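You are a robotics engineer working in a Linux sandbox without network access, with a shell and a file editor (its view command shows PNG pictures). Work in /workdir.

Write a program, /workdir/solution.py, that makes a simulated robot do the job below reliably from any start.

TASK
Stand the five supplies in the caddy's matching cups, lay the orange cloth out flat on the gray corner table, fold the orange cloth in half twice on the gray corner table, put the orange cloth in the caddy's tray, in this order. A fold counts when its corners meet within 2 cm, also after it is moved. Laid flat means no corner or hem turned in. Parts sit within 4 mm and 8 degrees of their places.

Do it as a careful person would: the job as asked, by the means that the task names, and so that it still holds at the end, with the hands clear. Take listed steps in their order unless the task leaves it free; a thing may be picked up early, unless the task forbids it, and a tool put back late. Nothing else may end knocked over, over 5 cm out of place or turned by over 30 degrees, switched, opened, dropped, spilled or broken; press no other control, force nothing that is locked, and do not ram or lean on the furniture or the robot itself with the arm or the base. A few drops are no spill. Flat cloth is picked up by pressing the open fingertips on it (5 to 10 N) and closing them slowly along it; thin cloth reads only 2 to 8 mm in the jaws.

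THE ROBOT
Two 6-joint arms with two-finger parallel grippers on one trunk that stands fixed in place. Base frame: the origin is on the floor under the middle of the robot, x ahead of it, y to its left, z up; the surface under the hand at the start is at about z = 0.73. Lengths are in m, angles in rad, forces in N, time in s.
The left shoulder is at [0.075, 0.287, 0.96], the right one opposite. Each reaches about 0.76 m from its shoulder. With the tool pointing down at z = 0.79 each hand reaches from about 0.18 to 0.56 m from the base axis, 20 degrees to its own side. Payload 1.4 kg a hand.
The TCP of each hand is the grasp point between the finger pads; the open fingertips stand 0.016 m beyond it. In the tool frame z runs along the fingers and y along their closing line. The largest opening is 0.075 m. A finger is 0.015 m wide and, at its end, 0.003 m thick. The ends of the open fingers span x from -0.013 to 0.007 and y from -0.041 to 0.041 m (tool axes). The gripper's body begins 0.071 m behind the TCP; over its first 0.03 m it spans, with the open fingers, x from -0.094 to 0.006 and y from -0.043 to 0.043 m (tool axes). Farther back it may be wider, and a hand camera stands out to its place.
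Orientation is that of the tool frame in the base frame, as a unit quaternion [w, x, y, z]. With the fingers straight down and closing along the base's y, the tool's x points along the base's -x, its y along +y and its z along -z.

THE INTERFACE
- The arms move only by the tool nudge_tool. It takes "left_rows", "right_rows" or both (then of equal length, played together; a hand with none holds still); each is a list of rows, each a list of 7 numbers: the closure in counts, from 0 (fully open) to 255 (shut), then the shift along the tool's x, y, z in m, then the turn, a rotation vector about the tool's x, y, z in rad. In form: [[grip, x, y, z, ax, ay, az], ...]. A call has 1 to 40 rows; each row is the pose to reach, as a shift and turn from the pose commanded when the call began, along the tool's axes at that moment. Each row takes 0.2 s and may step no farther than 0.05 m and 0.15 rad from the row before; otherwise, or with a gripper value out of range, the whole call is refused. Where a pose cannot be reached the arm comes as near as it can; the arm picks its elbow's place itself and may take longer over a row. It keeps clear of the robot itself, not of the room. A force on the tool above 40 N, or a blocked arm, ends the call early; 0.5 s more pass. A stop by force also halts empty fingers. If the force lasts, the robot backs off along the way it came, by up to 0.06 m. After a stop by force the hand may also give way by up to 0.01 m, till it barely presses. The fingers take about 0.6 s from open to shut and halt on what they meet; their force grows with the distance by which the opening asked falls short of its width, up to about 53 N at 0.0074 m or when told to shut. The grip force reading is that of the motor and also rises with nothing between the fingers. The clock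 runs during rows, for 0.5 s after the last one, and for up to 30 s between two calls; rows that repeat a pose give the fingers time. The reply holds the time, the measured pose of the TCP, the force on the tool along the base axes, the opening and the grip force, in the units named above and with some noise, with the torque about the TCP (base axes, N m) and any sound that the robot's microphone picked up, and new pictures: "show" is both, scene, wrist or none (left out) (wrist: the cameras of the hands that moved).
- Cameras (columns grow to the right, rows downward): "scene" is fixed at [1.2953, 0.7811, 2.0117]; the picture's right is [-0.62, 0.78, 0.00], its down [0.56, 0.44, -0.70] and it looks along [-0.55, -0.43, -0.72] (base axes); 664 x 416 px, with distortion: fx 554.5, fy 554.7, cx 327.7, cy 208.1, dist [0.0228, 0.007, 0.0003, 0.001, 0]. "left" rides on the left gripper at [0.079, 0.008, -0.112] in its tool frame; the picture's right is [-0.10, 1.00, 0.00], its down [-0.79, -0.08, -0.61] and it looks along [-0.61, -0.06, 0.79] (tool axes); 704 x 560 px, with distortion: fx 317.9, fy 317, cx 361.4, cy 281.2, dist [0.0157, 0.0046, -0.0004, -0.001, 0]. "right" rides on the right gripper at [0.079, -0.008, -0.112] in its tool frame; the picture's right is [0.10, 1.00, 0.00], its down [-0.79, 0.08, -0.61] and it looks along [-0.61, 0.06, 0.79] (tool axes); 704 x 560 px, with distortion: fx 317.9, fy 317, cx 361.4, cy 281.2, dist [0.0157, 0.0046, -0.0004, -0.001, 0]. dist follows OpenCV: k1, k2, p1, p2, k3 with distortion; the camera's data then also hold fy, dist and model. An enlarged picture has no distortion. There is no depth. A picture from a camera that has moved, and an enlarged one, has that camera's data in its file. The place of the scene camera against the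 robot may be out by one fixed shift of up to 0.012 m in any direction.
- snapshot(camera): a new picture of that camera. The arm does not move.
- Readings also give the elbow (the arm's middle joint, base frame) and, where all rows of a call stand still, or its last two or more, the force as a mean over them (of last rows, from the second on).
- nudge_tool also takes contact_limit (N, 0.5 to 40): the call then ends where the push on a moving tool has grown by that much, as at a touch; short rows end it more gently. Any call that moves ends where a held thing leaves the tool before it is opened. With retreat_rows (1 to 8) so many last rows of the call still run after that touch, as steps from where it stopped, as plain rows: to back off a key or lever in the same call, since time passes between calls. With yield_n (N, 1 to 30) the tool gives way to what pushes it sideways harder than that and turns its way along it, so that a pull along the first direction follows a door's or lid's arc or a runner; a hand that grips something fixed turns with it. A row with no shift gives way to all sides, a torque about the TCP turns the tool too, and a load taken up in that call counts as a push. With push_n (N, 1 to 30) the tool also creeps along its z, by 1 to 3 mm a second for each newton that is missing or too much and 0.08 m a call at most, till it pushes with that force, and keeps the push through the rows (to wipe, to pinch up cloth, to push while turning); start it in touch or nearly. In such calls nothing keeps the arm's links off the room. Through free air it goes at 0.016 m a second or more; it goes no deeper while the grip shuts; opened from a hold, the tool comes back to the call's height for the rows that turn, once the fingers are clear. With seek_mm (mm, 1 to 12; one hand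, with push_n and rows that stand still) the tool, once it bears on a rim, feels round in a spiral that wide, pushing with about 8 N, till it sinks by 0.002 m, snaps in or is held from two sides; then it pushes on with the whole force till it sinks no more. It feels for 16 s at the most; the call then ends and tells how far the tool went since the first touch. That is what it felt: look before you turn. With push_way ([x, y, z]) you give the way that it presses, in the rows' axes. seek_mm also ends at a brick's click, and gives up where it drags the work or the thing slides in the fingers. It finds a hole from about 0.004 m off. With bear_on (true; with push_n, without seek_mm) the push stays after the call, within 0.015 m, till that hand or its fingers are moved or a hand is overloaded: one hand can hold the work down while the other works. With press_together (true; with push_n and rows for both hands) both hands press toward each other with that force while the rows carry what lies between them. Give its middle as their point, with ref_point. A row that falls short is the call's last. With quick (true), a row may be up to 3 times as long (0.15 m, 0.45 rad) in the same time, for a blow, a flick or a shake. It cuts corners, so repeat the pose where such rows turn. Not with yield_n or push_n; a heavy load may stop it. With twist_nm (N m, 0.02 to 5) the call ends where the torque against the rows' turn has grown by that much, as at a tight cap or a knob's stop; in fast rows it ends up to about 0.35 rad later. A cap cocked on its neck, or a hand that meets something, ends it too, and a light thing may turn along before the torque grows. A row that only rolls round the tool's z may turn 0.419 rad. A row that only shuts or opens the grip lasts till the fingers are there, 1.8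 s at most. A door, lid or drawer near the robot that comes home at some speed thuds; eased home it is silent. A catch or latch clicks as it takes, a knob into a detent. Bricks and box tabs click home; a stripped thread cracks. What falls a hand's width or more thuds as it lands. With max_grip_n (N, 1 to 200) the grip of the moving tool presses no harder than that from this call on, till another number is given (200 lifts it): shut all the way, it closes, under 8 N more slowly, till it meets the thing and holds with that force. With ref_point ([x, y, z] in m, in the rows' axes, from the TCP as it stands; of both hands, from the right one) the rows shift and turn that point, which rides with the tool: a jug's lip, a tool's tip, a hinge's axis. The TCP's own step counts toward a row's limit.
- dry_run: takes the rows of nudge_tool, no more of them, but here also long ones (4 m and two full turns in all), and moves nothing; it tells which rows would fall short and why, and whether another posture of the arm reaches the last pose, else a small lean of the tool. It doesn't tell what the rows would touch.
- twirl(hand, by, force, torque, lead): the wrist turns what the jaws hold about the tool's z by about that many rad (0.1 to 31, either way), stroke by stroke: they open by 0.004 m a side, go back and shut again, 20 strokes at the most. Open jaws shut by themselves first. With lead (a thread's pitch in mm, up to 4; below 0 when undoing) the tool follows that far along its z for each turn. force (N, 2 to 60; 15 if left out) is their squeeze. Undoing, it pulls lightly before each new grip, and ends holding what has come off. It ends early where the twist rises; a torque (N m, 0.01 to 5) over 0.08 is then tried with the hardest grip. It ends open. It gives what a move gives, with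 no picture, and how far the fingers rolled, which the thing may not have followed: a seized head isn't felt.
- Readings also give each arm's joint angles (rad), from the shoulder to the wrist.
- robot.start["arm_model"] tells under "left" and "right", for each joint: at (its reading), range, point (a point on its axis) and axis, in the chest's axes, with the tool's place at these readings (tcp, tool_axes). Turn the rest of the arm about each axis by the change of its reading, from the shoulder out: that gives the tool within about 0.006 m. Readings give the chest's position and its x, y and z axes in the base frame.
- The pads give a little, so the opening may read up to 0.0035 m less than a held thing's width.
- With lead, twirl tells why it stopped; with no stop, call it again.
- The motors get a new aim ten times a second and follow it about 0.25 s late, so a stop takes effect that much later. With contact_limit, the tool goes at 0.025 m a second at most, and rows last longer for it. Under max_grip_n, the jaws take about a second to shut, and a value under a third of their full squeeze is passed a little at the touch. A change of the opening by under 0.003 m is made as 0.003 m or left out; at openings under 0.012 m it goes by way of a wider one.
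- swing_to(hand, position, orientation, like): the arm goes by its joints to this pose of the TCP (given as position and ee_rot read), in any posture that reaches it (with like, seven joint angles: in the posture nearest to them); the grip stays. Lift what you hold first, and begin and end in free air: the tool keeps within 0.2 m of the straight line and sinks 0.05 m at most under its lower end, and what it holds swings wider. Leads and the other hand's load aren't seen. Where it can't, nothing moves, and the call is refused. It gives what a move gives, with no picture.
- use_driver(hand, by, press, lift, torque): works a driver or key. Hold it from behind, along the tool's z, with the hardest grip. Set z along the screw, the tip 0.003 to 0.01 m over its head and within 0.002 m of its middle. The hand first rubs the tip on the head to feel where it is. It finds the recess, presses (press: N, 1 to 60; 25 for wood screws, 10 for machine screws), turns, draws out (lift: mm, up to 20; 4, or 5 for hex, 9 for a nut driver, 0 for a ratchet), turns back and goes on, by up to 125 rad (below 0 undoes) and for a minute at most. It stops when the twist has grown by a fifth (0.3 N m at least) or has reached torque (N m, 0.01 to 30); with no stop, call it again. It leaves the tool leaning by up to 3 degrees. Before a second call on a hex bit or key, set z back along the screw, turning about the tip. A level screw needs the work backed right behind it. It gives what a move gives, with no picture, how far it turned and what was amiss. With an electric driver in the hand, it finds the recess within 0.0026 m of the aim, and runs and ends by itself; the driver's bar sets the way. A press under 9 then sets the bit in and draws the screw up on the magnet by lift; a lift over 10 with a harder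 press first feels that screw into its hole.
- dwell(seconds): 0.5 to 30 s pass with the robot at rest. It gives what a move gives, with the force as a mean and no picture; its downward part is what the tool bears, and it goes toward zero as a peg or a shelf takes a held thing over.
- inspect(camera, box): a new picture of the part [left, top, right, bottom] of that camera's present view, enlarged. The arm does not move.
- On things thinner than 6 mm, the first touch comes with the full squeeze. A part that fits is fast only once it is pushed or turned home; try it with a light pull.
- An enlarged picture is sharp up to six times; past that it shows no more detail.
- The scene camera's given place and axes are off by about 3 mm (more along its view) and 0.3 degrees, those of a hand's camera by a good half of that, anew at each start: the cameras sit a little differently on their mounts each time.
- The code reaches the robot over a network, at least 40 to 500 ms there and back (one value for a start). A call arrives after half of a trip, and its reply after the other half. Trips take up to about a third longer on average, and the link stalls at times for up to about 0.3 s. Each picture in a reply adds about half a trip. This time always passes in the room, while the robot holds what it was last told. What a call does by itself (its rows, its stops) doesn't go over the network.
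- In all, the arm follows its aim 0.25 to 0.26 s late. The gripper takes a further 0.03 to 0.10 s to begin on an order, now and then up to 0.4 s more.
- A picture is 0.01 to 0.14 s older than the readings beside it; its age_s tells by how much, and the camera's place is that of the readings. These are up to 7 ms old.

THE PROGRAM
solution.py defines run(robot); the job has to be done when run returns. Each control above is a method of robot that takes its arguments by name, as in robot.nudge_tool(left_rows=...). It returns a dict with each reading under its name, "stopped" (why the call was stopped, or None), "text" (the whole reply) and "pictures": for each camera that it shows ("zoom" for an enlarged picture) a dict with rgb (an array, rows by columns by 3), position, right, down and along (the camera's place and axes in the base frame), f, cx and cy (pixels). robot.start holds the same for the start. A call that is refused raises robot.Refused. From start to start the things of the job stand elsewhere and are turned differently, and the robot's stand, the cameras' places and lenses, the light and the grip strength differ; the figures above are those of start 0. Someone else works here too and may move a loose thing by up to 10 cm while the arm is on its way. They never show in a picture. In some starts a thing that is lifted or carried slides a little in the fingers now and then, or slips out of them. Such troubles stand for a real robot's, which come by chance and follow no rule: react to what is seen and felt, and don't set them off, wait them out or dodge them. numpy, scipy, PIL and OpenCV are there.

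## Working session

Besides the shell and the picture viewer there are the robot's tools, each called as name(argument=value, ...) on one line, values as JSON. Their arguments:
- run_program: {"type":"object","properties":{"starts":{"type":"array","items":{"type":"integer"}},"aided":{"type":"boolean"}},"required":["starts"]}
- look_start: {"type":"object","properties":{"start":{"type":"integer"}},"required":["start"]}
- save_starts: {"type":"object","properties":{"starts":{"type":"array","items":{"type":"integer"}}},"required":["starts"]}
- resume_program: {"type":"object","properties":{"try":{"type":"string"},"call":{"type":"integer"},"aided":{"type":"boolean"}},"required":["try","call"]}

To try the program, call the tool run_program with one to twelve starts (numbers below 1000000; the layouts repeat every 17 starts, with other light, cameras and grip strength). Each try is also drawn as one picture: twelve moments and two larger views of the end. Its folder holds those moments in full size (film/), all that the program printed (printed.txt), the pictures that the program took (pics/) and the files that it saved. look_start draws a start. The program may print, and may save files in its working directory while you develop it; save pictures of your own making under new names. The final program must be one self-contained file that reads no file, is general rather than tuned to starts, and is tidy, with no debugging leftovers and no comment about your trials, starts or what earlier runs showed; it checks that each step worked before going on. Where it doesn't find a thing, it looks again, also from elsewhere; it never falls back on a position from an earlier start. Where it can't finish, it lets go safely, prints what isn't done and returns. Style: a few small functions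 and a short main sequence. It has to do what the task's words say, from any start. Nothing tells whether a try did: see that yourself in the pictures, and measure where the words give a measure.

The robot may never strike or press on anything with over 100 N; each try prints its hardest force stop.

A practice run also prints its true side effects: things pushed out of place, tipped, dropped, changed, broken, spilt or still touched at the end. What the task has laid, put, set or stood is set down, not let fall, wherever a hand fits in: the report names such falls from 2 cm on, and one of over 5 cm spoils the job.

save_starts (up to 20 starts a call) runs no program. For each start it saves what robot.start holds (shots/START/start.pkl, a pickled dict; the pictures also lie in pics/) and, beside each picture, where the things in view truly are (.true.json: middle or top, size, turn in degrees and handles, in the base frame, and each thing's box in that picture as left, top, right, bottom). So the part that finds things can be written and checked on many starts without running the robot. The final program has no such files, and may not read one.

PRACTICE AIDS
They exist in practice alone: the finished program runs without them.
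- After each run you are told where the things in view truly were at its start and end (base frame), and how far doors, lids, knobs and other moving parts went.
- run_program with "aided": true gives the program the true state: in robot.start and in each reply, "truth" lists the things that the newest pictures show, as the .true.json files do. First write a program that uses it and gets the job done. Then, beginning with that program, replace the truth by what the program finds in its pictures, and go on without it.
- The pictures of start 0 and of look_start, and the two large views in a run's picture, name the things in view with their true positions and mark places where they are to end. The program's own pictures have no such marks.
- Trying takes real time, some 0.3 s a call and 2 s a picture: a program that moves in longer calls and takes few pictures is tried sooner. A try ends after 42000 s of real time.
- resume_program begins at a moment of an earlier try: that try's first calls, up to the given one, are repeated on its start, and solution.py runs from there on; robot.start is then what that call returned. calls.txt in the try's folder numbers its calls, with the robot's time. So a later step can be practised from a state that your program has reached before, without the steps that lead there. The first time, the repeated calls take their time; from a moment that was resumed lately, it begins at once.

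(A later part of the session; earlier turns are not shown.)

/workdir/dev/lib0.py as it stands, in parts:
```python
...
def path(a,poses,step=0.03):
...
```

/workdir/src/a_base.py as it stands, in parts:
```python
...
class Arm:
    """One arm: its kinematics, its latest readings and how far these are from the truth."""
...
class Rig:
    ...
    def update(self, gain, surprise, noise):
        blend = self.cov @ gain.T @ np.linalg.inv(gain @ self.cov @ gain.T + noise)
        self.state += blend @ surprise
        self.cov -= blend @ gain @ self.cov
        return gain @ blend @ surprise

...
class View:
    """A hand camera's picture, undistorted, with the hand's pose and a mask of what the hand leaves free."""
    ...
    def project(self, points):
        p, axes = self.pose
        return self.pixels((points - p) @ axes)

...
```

run_program(starts=[0], aided=true)

```text
start 0: the program ran to its end; ended at 56 s after 30 calls; force stops 0; side effects: none; picture: runs/012_start0/film.png
truly, at the start (base frame, m): green caddy middle [0.383, -0.144, 0.742], turned -97.0 degrees; alcohol bottle middle [0.412, -0.538, 0.748], turned -1.0 degrees; glue stick middle [0.354, -0.466, 0.778], turned -104.0 degrees; grease jar middle [0.279, -0.436, 0.758], turned -84.0 degrees; needle tube middle [0.349, -0.388, 0.773], turned -84.0 degrees; oil bottle middle [0.42, -0.341, 0.771], turned -84.0 degrees; orange cloth middle [0.554, 0.382, 0.731], its own corners [[0.41, 0.551, 0.731], [0.387, 0.249, 0.731], [0.689, 0.22, 0.731], [0.709, 0.519, 0.714]], 100% lying open; gray corner table top [0.456, -0.085, 0.73], turned -90.0 degrees; caddy's tray top [0.348, -0.14, 0.734], turned -97.0 degrees; supplies board middle [0.349, -0.388, 0.736], turned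 -84.0 degrees; teal t-shirt middle [0.529, -0.59, 0.772], its own corners (two of the hem, then the upper outer ends) [[0.434, -0.6, 0.732], [0.55, -0.577, 0.731], [0.434, -0.664, 0.74], [0.452, -0.527, 0.733]], the middle of its top edge [0.613, -0.642, 0.74], 11% lying open
truly, at the end (base frame, m): green caddy middle [0.383, -0.144, 0.742], turned -97.0 degrees; alcohol bottle middle [0.412, -0.538, 0.748], turned -1.0 degrees; glue stick middle [0.354, -0.466, 0.778], turned -104.0 degrees; grease jar middle [0.279, -0.436, 0.758], turned -84.0 degrees; needle tube middle [0.349, -0.388, 0.773], turned -84.0 degrees; oil bottle middle [0.42, -0.341, 0.771], turned -84.0 degrees; orange cloth middle [0.554, 0.382, 0.731], its own corners [[0.41, 0.551, 0.731], [0.387, 0.249, 0.731], [0.689, 0.22, 0.731], [0.709, 0.519, 0.714]], 100% lying open; gray corner table top [0.456, -0.085, 0.73], turned -90.0 degrees; caddy's tray top [0.348, -0.14, 0.734], turned -97.0 degrees; supplies board middle [0.349, -0.388, 0.736], turned -84.0 degrees; teal t-shirt middle [0.529, -0.59, 0.772], its own corners (two of the hem, then the upper outer ends) [[0.434, -0.6, 0.732], [0.55, -0.577, 0.731], [0.434, -0.664, 0.74], [0.452, -0.527, 0.733]], the middle of its top edge [0.613, -0.642, 0.74], 11% lying open
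real 141 55.8
```

run_program(starts=[3,4,5,6,8,9,10,11,13,15,2,14], aided=true)

```text
start 3: the program ran to its end; ended at 52 s after 28 calls; force stops 0; side effects: none; picture: runs/013_start3/film.png
truly, at the start (base frame, m): green caddy middle [0.33, -0.234, 0.742], turned -78.0 degrees; alcohol bottle middle [0.491, -0.486, 0.748], turned -91.0 degrees; glue stick middle [0.31, -0.553, 0.778], turned -151.0 degrees; grease jar middle [0.21, -0.584, 0.756], turned 16.0 degrees; needle tube middle [0.299, -0.495, 0.773], turned -94.0 degrees; oil bottle middle [0.336, -0.634, 0.74], turned -4.0 degrees; orange cloth middle [0.435, 0.264, 0.731], its own corners [[0.356, 0.471, 0.731], [0.233, 0.195, 0.731], [0.508, 0.066, 0.731], [0.63, 0.342, 0.733]], 100% lying open; gray corner table top [0.42, -0.191, 0.73], turned -90.0 degrees; caddy's tray top [0.296, -0.241, 0.734], turned -78.0 degrees; supplies board middle [0.299, -0.495, 0.736], turned -94.0 degrees; teal t-shirt middle [0.493, -0.696, 0.772], its own corners (two of the hem, then the upper outer ends) [[0.398, -0.706, 0.732], [0.515, -0.683, 0.731], [0.399, -0.77, 0.74], [0.417, -0.633, 0.733]], the middle of its top edge [0.577, -0.749, 0.74], 11% lying open
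truly, at the end (base frame, m): green caddy middle [0.33, -0.234, 0.742], turned -78.0 degrees; alcohol bottle middle [0.491, -0.486, 0.748], turned -91.0 degrees; glue stick middle [0.31, -0.553, 0.778], turned -151.0 degrees; grease jar middle [0.21, -0.584, 0.756], turned 16.0 degrees; needle tube middle [0.299, -0.495, 0.773], turned -94.0 degrees; oil bottle middle [0.336, -0.634, 0.74], turned -4.0 degrees; orange cloth middle [0.435, 0.264, 0.731], its own corners [[0.356, 0.471, 0.731], [0.233, 0.195, 0.731], [0.508, 0.066, 0.731], [0.63, 0.342, 0.733]], 100% lying open; gray corner table top [0.42, -0.191, 0.73], turned -90.0 degrees; caddy's tray top [0.296, -0.241, 0.734], turned -78.0 degrees; supplies board middle [0.299, -0.495, 0.736], turned -94.0 degrees; teal t-shirt middle [0.493, -0.696, 0.772], its own corners (two of the hem, then the upper outer ends) [[0.398, -0.706, 0.732], [0.515, -0.683, 0.731], [0.399, -0.77, 0.74], [0.417, -0.633, 0.733]], the middle of its top edge [0.577, -0.749, 0.74], 11% lying open
real 142 52.0

start 4: the program ran to its end; ended at 52 s after 28 calls; force stops 0; side effects: none; picture: runs/013_start4/film.png
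truly, at the start (base frame, m): green caddy middle [0.433, -0.077, 0.742], turned -71.0 degrees; alcohol bottle middle [0.362, -0.584, 0.748], turned 0.0 degrees; glue stick middle [0.442, -0.556, 0.743], turned -178.0 degrees; grease jar middle [0.257, -0.513, 0.758], turned 166.0 degrees; needle tube middle [0.36, -0.433, 0.773], turned -87.0 degrees; oil bottle middle [0.433, -0.389, 0.771], turned -87.0 degrees; orange cloth middle [0.574, 0.335, 0.731], its own corners [[0.425, 0.499, 0.731], [0.411, 0.197, 0.731], [0.714, 0.177, 0.731], [0.728, 0.479, 0.733]], 100% lying open; gray corner table top [0.491, -0.12, 0.73], turned -90.0 degrees; caddy's tray top [0.4, -0.088, 0.734], turned -71.0 degrees; supplies board middle [0.361, -0.433, 0.736], turned -87.0 degrees; teal t-shirt middle [0.564, -0.625, 0.772], its own corners (two of the hem, then the upper outer ends) [[0.469, -0.635, 0.732], [0.586, -0.613, 0.731], [0.47, -0.7, 0.74], [0.488, -0.562, 0.733]], the middle of its top edge [0.648, -0.678, 0.74], 11% lying open
truly, at the end (base frame, m): green caddy middle [0.433, -0.077, 0.742], turned -71.0 degrees; alcohol bottle middle [0.362, -0.584, 0.748], turned 0.0 degrees; glue stick middle [0.442, -0.556, 0.743], turned -178.0 degrees; grease jar middle [0.257, -0.513, 0.758], turned 166.0 degrees; needle tube middle [0.36, -0.433, 0.773], turned -87.0 degrees; oil bottle middle [0.433, -0.389, 0.771], turned -87.0 degrees; orange cloth middle [0.574, 0.335, 0.731], its own corners [[0.425, 0.499, 0.731], [0.411, 0.197, 0.731], [0.714, 0.177, 0.731], [0.728, 0.479, 0.733]], 100% lying open; gray corner table top [0.491, -0.12, 0.73], turned -90.0 degrees; caddy's tray top [0.4, -0.088, 0.734], turned -71.0 degrees; supplies board middle [0.361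, -0.433, 0.736], turned -87.0 degrees; teal t-shirt middle [0.564, -0.625, 0.772], its own corners (two of the hem, then the upper outer ends) [[0.469, -0.635, 0.732], [0.586, -0.613, 0.731], [0.47, -0.7, 0.74], [0.488, -0.562, 0.733]], the middle of its top edge [0.648, -0.678, 0.74], 11% lying open
real 140 52.4

start 5: the program ran to its end; ended at 50 s after 26 calls; force stops 0; side effects: none; picture: runs/013_start5/film.png
truly, at the start (base frame, m): green caddy middle [0.367, -0.172, 0.742], turned -87.0 degrees; alcohol bottle middle [0.51, -0.393, 0.748], turned -82.0 degrees; glue stick middle [0.253, -0.408, 0.778], turned -87.0 degrees; grease jar middle [0.258, -0.488, 0.758], turned -87.0 degrees; needle tube middle [0.33, -0.444, 0.773], turned -87.0 degrees; oil bottle middle [0.318, -0.507, 0.771], turned 61.0 degrees; orange cloth middle [0.467, 0.307, 0.731], its own corners [[0.262, 0.392, 0.731], [0.379, 0.113, 0.731], [0.661, 0.224, 0.731], [0.545, 0.503, 0.733]], 100% lying open; gray corner table top [0.456, -0.156, 0.73], turned -90.0 degrees; caddy's tray top [0.332, -0.174, 0.734], turned -87.0 degrees; supplies board middle [0.33, -0.444, 0.736], turned -87.0 degrees; teal t-shirt middle [0.529, -0.661, 0.772], its own corners (two of the hem, then the upper outer ends) [[0.434, -0.671, 0.732], [0.55, -0.648, 0.731], [0.434, -0.735, 0.74], [0.452, -0.597, 0.733]], the middle of its top edge [0.613, -0.713, 0.74], 11% lying open
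truly, at the end (base frame, m): green caddy middle [0.367, -0.172, 0.742], turned -87.0 degrees; alcohol bottle middle [0.51, -0.393, 0.748], turned -82.0 degrees; glue stick middle [0.253, -0.408, 0.778], turned -87.0 degrees; grease jar middle [0.258, -0.488, 0.758], turned -87.0 degrees; needle tube middle [0.33, -0.444, 0.773], turned -87.0 degrees; oil bottle middle [0.318, -0.507, 0.771], turned 61.0 degrees; orange cloth middle [0.467, 0.307, 0.731], its own corners [[0.262, 0.392, 0.731], [0.379, 0.113, 0.731], [0.661, 0.224, 0.731], [0.545, 0.503, 0.733]], 100% lying open; gray corner table top [0.456, -0.156, 0.73], turned -90.0 degrees; caddy's tray top [0.332, -0.174, 0.734], turned -87.0 degrees; supplies board middle [0.33, -0.444, 0.736], turned -87.0 degrees; teal t-shirt middle [0.529, -0.661, 0.772], its own corners (two of the hem, then the upper outer ends) [[0.434, -0.671, 0.732], [0.55, -0.648, 0.731], [0.434, -0.735, 0.74], [0.452, -0.597, 0.733]], the middle of its top edge [0.613, -0.713, 0.74], 11% lying open
real 133 49.5

start 6: the program ran to its end; ended at 58 s after 26 calls; force stops 0; side effects: none; picture: runs/013_start6/film.png
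truly, at the start (base frame, m): green caddy middle [0.414, -0.076, 0.742], turned -111.0 degrees; alcohol bottle middle [0.546, -0.496, 0.748], turned 86.0 degrees; glue stick middle [0.226, -0.506, 0.772], turned -94.0 degrees; grease jar middle [0.313, -0.508, 0.757], turned 144.0 degrees; needle tube middle [0.361, -0.42, 0.773], turned -90.0 degrees; oil bottle middle [0.436, -0.38, 0.771], turned -90.0 degrees; orange cloth middle [0.576, 0.319, 0.731], its own corners [[0.451, 0.501, 0.731], [0.396, 0.204, 0.731], [0.694, 0.144, 0.731], [0.748, 0.441, 0.733]], 100% lying open; gray corner table top [0.491, -0.12, 0.73], turned -90.0 degrees; caddy's tray top [0.381, -0.064, 0.734], turned -111.0 degrees; supplies board middle [0.361, -0.42, 0.736], turned -90.0 degrees; teal t-shirt middle [0.564, -0.625, 0.772], its own corners (two of the hem, then the upper outer ends) [[0.469, -0.635, 0.732], [0.586, -0.613, 0.731], [0.47, -0.7, 0.74], [0.488, -0.562, 0.733]], the middle of its top edge [0.648, -0.678, 0.74], 11% lying open
truly, at the end (base frame, m): green caddy middle [0.414, -0.076, 0.742], turned -111.0 degrees; alcohol bottle middle [0.546, -0.496, 0.748], turned 86.0 degrees; glue stick middle [0.226, -0.506, 0.772], turned -94.0 degrees; grease jar middle [0.313, -0.508, 0.757], turned 144.0 degrees; needle tube middle [0.361, -0.42, 0.773], turned -90.0 degrees; oil bottle middle [0.436, -0.38, 0.771], turned -90.0 degrees; orange cloth middle [0.576, 0.319, 0.731], its own corners [[0.451, 0.501, 0.731], [0.396, 0.204, 0.731], [0.694, 0.144, 0.731], [0.748, 0.441, 0.733]], 100% lying open; gray corner table top [0.491, -0.12, 0.73], turned -90.0 degrees; caddy's tray top [0.381, -0.064, 0.734], turned -111.0 degrees; supplies board middle [0.361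, -0.42, 0.736], turned -90.0 degrees; teal t-shirt middle [0.564, -0.625, 0.772], its own corners (two of the hem, then the upper outer ends) [[0.469, -0.635, 0.732], [0.586, -0.613, 0.731], [0.47, -0.7, 0.74], [0.488, -0.562, 0.733]], the middle of its top edge [0.648, -0.678, 0.74], 11% lying open
real 150 57.8

start 8: the program ran to its end; ended at 56 s after 24 calls; force stops 0; side effects: none; picture: runs/013_start8/film.png
truly, at the start (base frame, m): green caddy middle [0.349, -0.195, 0.742], turned -96.0 degrees; alcohol bottle middle [0.386, -0.565, 0.783], turned 32.0 degrees; glue stick middle [0.22, -0.447, 0.778], turned -90.0 degrees; grease jar middle [0.182, -0.56, 0.758], turned 28.0 degrees; needle tube middle [0.295, -0.487, 0.773], turned -90.0 degrees; oil bottle middle [0.295, -0.611, 0.74], turned 4.0 degrees; orange cloth middle [0.526, 0.305, 0.73], its own corners [[0.389, 0.48, 0.731], [0.354, 0.179, 0.731], [0.655, 0.138, 0.731], [0.662, 0.41, 0.674]], 100% lying open; gray corner table top [0.42, -0.191, 0.73], turned -90.0 degrees; caddy's tray top [0.315, -0.191, 0.734], turned -96.0 degrees; supplies board middle [0.295, -0.487, 0.736], turned -90.0 degrees; teal t-shirt middle [0.493, -0.696, 0.772], its own corners (two of the hem, then the upper outer ends) [[0.398, -0.706, 0.732], [0.515, -0.683, 0.731], [0.399, -0.77, 0.74], [0.417, -0.633, 0.733]], the middle of its top edge [0.577, -0.749, 0.74], 11% lying open
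truly, at the end (base frame, m): green caddy middle [0.349, -0.195, 0.742], turned -96.0 degrees; alcohol bottle middle [0.386, -0.565, 0.783], turned 32.0 degrees; glue stick middle [0.22, -0.447, 0.778], turned -90.0 degrees; grease jar middle [0.182, -0.56, 0.758], turned 28.0 degrees; needle tube middle [0.295, -0.487, 0.773], turned -90.0 degrees; oil bottle middle [0.295, -0.611, 0.74], turned 4.0 degrees; orange cloth middle [0.526, 0.305, 0.73], its own corners [[0.389, 0.48, 0.731], [0.354, 0.179, 0.731], [0.655, 0.138, 0.731], [0.662, 0.41, 0.674]], 100% lying open; gray corner table top [0.42, -0.191, 0.73], turned -90.0 degrees; caddy's tray top [0.315, -0.191, 0.734], turned -96.0 degrees; supplies board middle [0.295, -0.487, 0.736], turned -90.0 degrees; teal t-shirt middle [0.493, -0.696, 0.772], its own corners (two of the hem, then the upper outer ends) [[0.398, -0.706, 0.732], [0.515, -0.683, 0.731], [0.399, -0.77, 0.74], [0.417, -0.633, 0.733]], the middle of its top edge [0.577, -0.749, 0.74], 11% lying open
real 148 56.2

start 9: the program ran to its end; ended at 50 s after 26 calls; force stops 0; side effects: none; picture: runs/013_start9/film.png
truly, at the start (base frame, m): green caddy middle [0.37, -0.129, 0.742], turned -68.0 degrees; alcohol bottle middle [0.528, -0.44, 0.748], turned -96.0 degrees; glue stick middle [0.202, -0.548, 0.772], turned -51.0 degrees; grease jar middle [0.289, -0.539, 0.756], turned -14.0 degrees; needle tube middle [0.337, -0.444, 0.773], turned -87.0 degrees; oil bottle middle [0.419, -0.56, 0.765], turned -41.0 degrees; orange cloth middle [0.549, 0.335, 0.73], its own corners [[0.386, 0.485, 0.731], [0.4, 0.183, 0.731], [0.704, 0.192, 0.731], [0.672, 0.476, 0.689]], 100% lying open; gray corner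 table top [0.456, -0.156, 0.73], turned -90.0 degrees; caddy's tray top [0.337, -0.143, 0.734], turned -68.0 degrees; supplies board middle [0.337, -0.444, 0.736], turned -87.0 degrees; teal t-shirt middle [0.529, -0.661, 0.772], its own corners (two of the hem, then the upper outer ends) [[0.434, -0.671, 0.732], [0.55, -0.648, 0.731], [0.434, -0.735, 0.74], [0.452, -0.597, 0.733]], the middle of its top edge [0.613, -0.713, 0.74], 11% lying open
truly, at the end (base frame, m): green caddy middle [0.37, -0.129, 0.742], turned -68.0 degrees; alcohol bottle middle [0.528, -0.44, 0.748], turned -96.0 degrees; glue stick middle [0.202, -0.548, 0.772], turned -51.0 degrees; grease jar middle [0.289, -0.539, 0.756], turned -14.0 degrees; needle tube middle [0.337, -0.444, 0.773], turned -87.0 degrees; oil bottle middle [0.419, -0.56, 0.765], turned -41.0 degrees; orange cloth middle [0.549, 0.335, 0.73], its own corners [[0.386, 0.485, 0.731], [0.4, 0.183, 0.731], [0.704, 0.192, 0.731], [0.672, 0.476, 0.689]], 100% lying open; gray corner table top [0.456, -0.156, 0.73], turned -90.0 degrees; caddy's tray top [0.337, -0.143, 0.734], turned -68.0 degrees; supplies board middle [0.337, -0.444, 0.736], turned -87.0 degrees; teal t-shirt middle [0.529, -0.661, 0.772], its own corners (two of the hem, then the upper outer ends) [[0.434, -0.671, 0.732], [0.55, -0.648, 0.731], [0.434, -0.735, 0.74], [0.452, -0.597, 0.733]], the middle of its top edge [0.613, -0.713, 0.74], 11% lying open
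real 126 49.6

start 10: the program ran to its end; ended at 54 s after 26 calls; force stops 0; side effects: none; picture: runs/013_start10/film.png
truly, at the start (base frame, m): green caddy middle [0.381, -0.235, 0.742], turned -94.0 degrees; alcohol bottle middle [0.399, -0.608, 0.748], turned 179.0 degrees; glue stick middle [0.19, -0.554, 0.772], turned 122.0 degrees; grease jar middle [0.282, -0.534, 0.758], turned 28.0 degrees; needle tube middle [0.325, -0.455, 0.773], turned -90.0 degrees; oil bottle middle [0.452, -0.471, 0.765], turned 20.0 degrees; orange cloth middle [0.47, 0.351, 0.731], its own corners [[0.298, 0.491, 0.731], [0.33, 0.19, 0.731], [0.633, 0.217, 0.731], [0.6, 0.517, 0.733]], 100% lying open; gray corner table top [0.456, -0.156, 0.73], turned -90.0 degrees; caddy's tray top [0.346, -0.233, 0.734], turned -94.0 degrees; supplies board middle [0.325, -0.455, 0.736], turned -90.0 degrees; teal t-shirt middle [0.529, -0.661, 0.772], its own corners (two of the hem, then the upper outer ends) [[0.434, -0.671, 0.732], [0.55, -0.648, 0.731], [0.434, -0.735, 0.74], [0.452, -0.597, 0.733]], the middle of its top edge [0.613, -0.713, 0.74], 11% lying open
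truly, at the end (base frame, m): green caddy middle [0.381, -0.235, 0.742], turned -94.0 degrees; alcohol bottle middle [0.399, -0.608, 0.748], turned 179.0 degrees; glue stick middle [0.19, -0.554, 0.772], turned 122.0 degrees; grease jar middle [0.282, -0.534, 0.758], turned 28.0 degrees; needle tube middle [0.325, -0.455, 0.773], turned -90.0 degrees; oil bottle middle [0.452, -0.471, 0.765], turned 20.0 degrees; orange cloth middle [0.47, 0.351, 0.731], its own corners [[0.298, 0.491, 0.731], [0.33, 0.19, 0.731], [0.633, 0.217, 0.731], [0.6, 0.517, 0.733]], 100% lying open; gray corner table top [0.456, -0.156, 0.73], turned -90.0 degrees; caddy's tray top [0.346, -0.233, 0.734], turned -94.0 degrees; supplies board middle [0.325, -0.455, 0.736], turned -90.0 degrees; teal t-shirt middle [0.529, -0.661, 0.772], its own corners (two of the hem, then the upper outer ends) [[0.434, -0.671, 0.732], [0.55, -0.648, 0.731], [0.434, -0.735, 0.74], [0.452, -0.597, 0.733]], the middle of its top edge [0.613, -0.713, 0.74], 11% lying open
real 141 53.8

start 11: the program ran to its end; ended at 56 s after 26 calls; force stops 0; side effects: none; picture: runs/013_start11/film.png
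truly, at the start (base frame, m): green caddy middle [0.324, -0.187, 0.742], turned -94.0 degrees; alcohol bottle middle [0.369, -0.512, 0.783], turned -86.0 degrees; glue stick middle [0.241, -0.617, 0.743], turned 4.0 degrees; grease jar middle [0.341, -0.571, 0.756], turned -36.0 degrees; needle tube middle [0.292, -0.477, 0.773], turned -86.0 degrees; oil bottle middle [0.428, -0.473, 0.765], turned 171.0 degrees; orange cloth middle [0.436, 0.296, 0.731], its own corners [[0.289, 0.461, 0.731], [0.272, 0.16, 0.731], [0.575, 0.137, 0.731], [0.591, 0.439, 0.733]], 100% lying open; gray corner table top [0.42, -0.191, 0.73], turned -90.0 degrees; caddy's tray top [0.289, -0.185, 0.734], turned -94.0 degrees; supplies board middle [0.292, -0.477, 0.736], turned -86.0 degrees
truly, at the end (base frame, m): green caddy middle [0.324, -0.187, 0.742], turned -94.0 degrees; alcohol bottle middle [0.369, -0.512, 0.783], turned -86.0 degrees; glue stick middle [0.241, -0.617, 0.743], turned 4.0 degrees; grease jar middle [0.341, -0.571, 0.756], turned -36.0 degrees; needle tube middle [0.292, -0.477, 0.773], turned -86.0 degrees; oil bottle middle [0.428, -0.473, 0.765], turned 171.0 degrees; orange cloth middle [0.436, 0.296, 0.731], its own corners [[0.289, 0.461, 0.731], [0.272, 0.16, 0.731], [0.575, 0.137, 0.731], [0.591, 0.439, 0.733]], 100% lying open; gray corner table top [0.42, -0.191, 0.73], turned -90.0 degrees; caddy's tray top [0.289, -0.185, 0.734], turned -94.0 degrees; supplies board middle [0.292, -0.477, 0.736], turned -86.0 degrees; teal t-shirt middle [0.493, -0.696, 0.772], its own corners (two of the hem, then the upper outer ends) [[0.398, -0.706, 0.732], [0.515, -0.683, 0.731], [0.399, -0.77, 0.74], [0.417, -0.633, 0.733]], the middle of its top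 edge [0.577, -0.749, 0.74], 11% lying open
real 142 55.6

start 13: the program ran to its end; ended at 58 s after 26 calls; force stops 0; side effects: none; picture: runs/013_start13/film.png
truly, at the start (base frame, m): green caddy middle [0.367, -0.285, 0.742], turned -89.0 degrees; alcohol bottle middle [0.394, -0.625, 0.777], turned 161.0 degrees; glue stick middle [0.289, -0.628, 0.772], turned 164.0 degrees; grease jar middle [0.463, -0.501, 0.758], turned -62.0 degrees; needle tube middle [0.348, -0.511, 0.773], turned -95.0 degrees; oil bottle middle [0.492, -0.6, 0.74], turned 85.0 degrees; orange cloth middle [0.539, 0.247, 0.731], its own corners [[0.405, 0.424, 0.731], [0.364, 0.125, 0.731], [0.664, 0.077, 0.731], [0.705, 0.376, 0.723]], 100% lying open; gray corner table top [0.456, -0.226, 0.73], turned -90.0 degrees; caddy's tray top [0.332, -0.285, 0.734], turned -89.0 degrees; supplies board middle [0.348, -0.511, 0.736], turned -95.0 degrees; teal t-shirt middle [0.529, -0.731, 0.772], its own corners (two of the hem, then the upper outer ends) [[0.434, -0.741, 0.732], [0.55, -0.719, 0.731], [0.434, -0.806, 0.74], [0.452, -0.668, 0.733]], the middle of its top edge [0.613, -0.784, 0.74], 11% lying open
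truly, at the end (base frame, m): green caddy middle [0.367, -0.285, 0.742], turned -89.0 degrees; alcohol bottle middle [0.394, -0.625, 0.777], turned 161.0 degrees; glue stick middle [0.289, -0.628, 0.772], turned 164.0 degrees; grease jar middle [0.463, -0.501, 0.758], turned -62.0 degrees; needle tube middle [0.348, -0.511, 0.773], turned -95.0 degrees; oil bottle middle [0.492, -0.6, 0.74], turned 85.0 degrees; orange cloth middle [0.539, 0.247, 0.731], its own corners [[0.405, 0.424, 0.731], [0.364, 0.125, 0.731], [0.664, 0.077, 0.731], [0.705, 0.376, 0.723]], 100% lying open; gray corner table top [0.456, -0.226, 0.73], turned -90.0 degrees; caddy's tray top [0.332, -0.285, 0.734], turned -89.0 degrees; supplies board middle [0.348, -0.511, 0.736], turned -95.0 degrees
real 151 57.7

start 15: the program ran to its end; ended at 57 s after 28 calls; force stops 0; side effects: none; picture: runs/013_start15/film.png
truly, at the start (base frame, m): green caddy middle [0.416, -0.181, 0.742], turned -91.0 degrees; alcohol bottle middle [0.561, -0.471, 0.748], turned -87.0 degrees; glue stick middle [0.414, -0.514, 0.772], turned -124.0 degrees; grease jar middle [0.304, -0.504, 0.756], turned 171.0 degrees; needle tube middle [0.376, -0.409, 0.773], turned -89.0 degrees; oil bottle middle [0.489, -0.403, 0.771], turned -82.0 degrees; orange cloth middle [0.515, 0.392, 0.731], its own corners [[0.349, 0.539, 0.731], [0.368, 0.237, 0.731], [0.671, 0.25, 0.731], [0.652, 0.551, 0.733]], 100% lying open; gray corner table top [0.491, -0.12, 0.73], turned -90.0 degrees; caddy's tray top [0.381, -0.181, 0.734], turned -91.0 degrees; supplies board middle [0.376, -0.409, 0.736], turned -89.0 degrees
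truly, at the end (base frame, m): green caddy middle [0.416, -0.181, 0.742], turned -91.0 degrees; alcohol bottle middle [0.561, -0.471, 0.748], turned -87.0 degrees; glue stick middle [0.414, -0.514, 0.772], turned -124.0 degrees; grease jar middle [0.304, -0.504, 0.756], turned 171.0 degrees; needle tube middle [0.376, -0.409, 0.773], turned -89.0 degrees; oil bottle middle [0.489, -0.403, 0.771], turned -82.0 degrees; orange cloth middle [0.515, 0.392, 0.731], its own corners [[0.349, 0.539, 0.731], [0.368, 0.237, 0.731], [0.671, 0.25, 0.731], [0.652, 0.551, 0.733]], 100% lying open; gray corner table top [0.491, -0.12, 0.73], turned -90.0 degrees; caddy's tray top [0.381, -0.181, 0.734], turned -91.0 degrees; supplies board middle [0.376, -0.409, 0.736], turned -89.0 degrees; teal t-shirt middle [0.564, -0.625, 0.772], its own corners (two of the hem, then the upper outer ends) [[0.469, -0.635, 0.732], [0.586, -0.613, 0.731], [0.47, -0.699, 0.74], [0.488, -0.562, 0.733]], the middle of its top edge [0.648, -0.678, 0.74], 11% lying open
real 149 56.5

start 2: the program ran to its end; ended at 56 s after 26 calls; force stops 0; side effects: none; picture: runs/013_start2/film.png
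truly, at the start (base frame, m): green caddy middle [0.367, -0.24, 0.742], turned -72.0 degrees; alcohol bottle middle [0.32, -0.617, 0.783], turned 25.0 degrees; glue stick middle [0.296, -0.568, 0.778], turned 34.0 degrees; grease jar middle [0.224, -0.615, 0.756], turned 144.0 degrees; needle tube middle [0.34, -0.543, 0.773], turned -102.0 degrees; oil bottle middle [0.422, -0.52, 0.771], turned -102.0 degrees; orange cloth middle [0.479, 0.28, 0.731], its own corners [[0.323, 0.438, 0.731], [0.322, 0.136, 0.731], [0.626, 0.129, 0.731], [0.626, 0.431, 0.733]], 100% lying open; gray corner table top [0.456, -0.226, 0.73], turned -90.0 degrees; caddy's tray top [0.333, -0.251, 0.734], turned -72.0 degrees; supplies board middle [0.34, -0.543, 0.736], turned -102.0 degrees; teal t-shirt middle [0.529, -0.731, 0.772], its own corners (two of the hem, then the upper outer ends) [[0.434, -0.741, 0.732], [0.55, -0.719, 0.731], [0.434, -0.806, 0.74], [0.452, -0.668, 0.733]], the middle of its top edge [0.613, -0.784, 0.74], 11% lying open
truly, at the end (base frame, m): green caddy middle [0.367, -0.24, 0.742], turned -72.0 degrees; alcohol bottle middle [0.32, -0.617, 0.783], turned 25.0 degrees; glue stick middle [0.296, -0.568, 0.778], turned 34.0 degrees; grease jar middle [0.224, -0.615, 0.756], turned 144.0 degrees; needle tube middle [0.34, -0.543, 0.773], turned -102.0 degrees; oil bottle middle [0.422, -0.52, 0.771], turned -102.0 degrees; orange cloth middle [0.479, 0.28, 0.731], its own corners [[0.323, 0.438, 0.731], [0.322, 0.136, 0.731], [0.626, 0.129, 0.731], [0.626, 0.431, 0.733]], 100% lying open; gray corner table top [0.456, -0.226, 0.73], turned -90.0 degrees; caddy's tray top [0.333, -0.251, 0.734], turned -72.0 degrees; supplies board middle [0.34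, -0.543, 0.736], turned -102.0 degrees
real 137 55.5

start 14: the program ran to its end; ended at 51 s after 24 calls; force stops 0; side effects: none; picture: runs/013_start14/film.png
truly, at the start (base frame, m): green caddy middle [0.348, -0.216, 0.742], turned -102.0 degrees; alcohol bottle middle [0.397, -0.555, 0.783], turned 135.0 degrees; glue stick middle [0.427, -0.509, 0.772], turned 154.0 degrees; grease jar middle [0.197, -0.587, 0.756], turned -108.0 degrees; needle tube middle [0.29, -0.491, 0.773], turned -90.0 degrees; oil bottle middle [0.288, -0.569, 0.771], turned -17.0 degrees; orange cloth middle [0.537, 0.281, 0.73], its own corners [[0.375, 0.432, 0.731], [0.387, 0.13, 0.731], [0.69, 0.136, 0.731], [0.66, 0.419, 0.685]], 100% lying open; gray corner table top [0.42, -0.191, 0.73], turned -90.0 degrees; caddy's tray top [0.313, -0.209, 0.734], turned -102.0 degrees; supplies board middle [0.29, -0.491, 0.736], turned -90.0 degrees; teal t-shirt middle [0.493, -0.696, 0.772], its own corners (two of the hem, then the upper outer ends) [[0.398, -0.706, 0.732], [0.515, -0.683, 0.731], [0.399, -0.77, 0.74], [0.417, -0.633, 0.733]], the middle of its top edge [0.577, -0.749, 0.74], 11% lying open
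truly, at the end (base frame, m): green caddy middle [0.348, -0.216, 0.742], turned -102.0 degrees; alcohol bottle middle [0.397, -0.555, 0.783], turned 135.0 degrees; glue stick middle [0.427, -0.509, 0.772], turned 154.0 degrees; grease jar middle [0.197, -0.587, 0.756], turned -108.0 degrees; needle tube middle [0.29, -0.491, 0.773], turned -90.0 degrees; oil bottle middle [0.288, -0.569, 0.771], turned -17.0 degrees; orange cloth middle [0.537, 0.281, 0.73], its own corners [[0.375, 0.432, 0.731], [0.387, 0.13, 0.731], [0.69, 0.136, 0.731], [0.66, 0.419, 0.685]], 100% lying open; gray corner table top [0.42, -0.191, 0.73], turned -90.0 degrees; caddy's tray top [0.313, -0.209, 0.734], turned -102.0 degrees; supplies board middle [0.29, -0.491, 0.736], turned -90.0 degrees; teal t-shirt middle [0.493, -0.696, 0.772], its own corners (two of the hem, then the upper outer ends) [[0.398, -0.706, 0.732], [0.515, -0.683, 0.731], [0.399, -0.77, 0.74], [0.417, -0.633, 0.733]], the middle of its top edge [0.577, -0.749, 0.74], 11% lying open
real 136 50.9
```

```bash
cd /workdir; cat > dev/load.py <<'E'
import pickle,glob,numpy as np
def load(f,M):
    out=[]
    with open(f,'rb') as h:
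        while True:
            try: e=pickle.load(h)
            except EOFError: break
            a=M.Arm.__new__(M.Arm); a.__dict__=e['view']['arm']; v=M.View.__new__(M.View); v.__dict__=e['view']; v.arm=a; e['view']=v; out.append(e)
    return out
NAMES=dict(white='alcohol bottle',purple='glue stick',yellow='grease jar',red='needle tube',blue='oil bottle')
def truth(es):
    T={}
    for e in es: T.update({t['name']:t for t in e['truth'] or []})
    return T
E
cat > dev/u1.py <<'E'
import sys; sys.path[:0]=['src','dev']
import a_base as M; from a_base import *; from load import *
rows={}
for f in sorted(glob.glob('runs/01[23]*/views.pkl')):
    es=load(f,M); T=truth(es)
    for e in es:
        if e['tag'] in NAMES and NAMES[e['tag']] in T:
            v=e['view']; u=v.project(np.array(T[NAMES[e['tag']]]['centre']))
            rows.setdefault(e['tag'],[]).append(cv2.resize(cv2.getRectSubPix(v.rgb,(150,150),tuple(map(float,u))),(210,210),interpolation=cv2.INTER_CUBIC))
cv2.imwrite('dev/s1.png',np.vstack([np.hstack((r+r)[:7]) for r in rows.values()])[...,::-1])
E
python3 dev/u1.py
```

```text
(no output)
```

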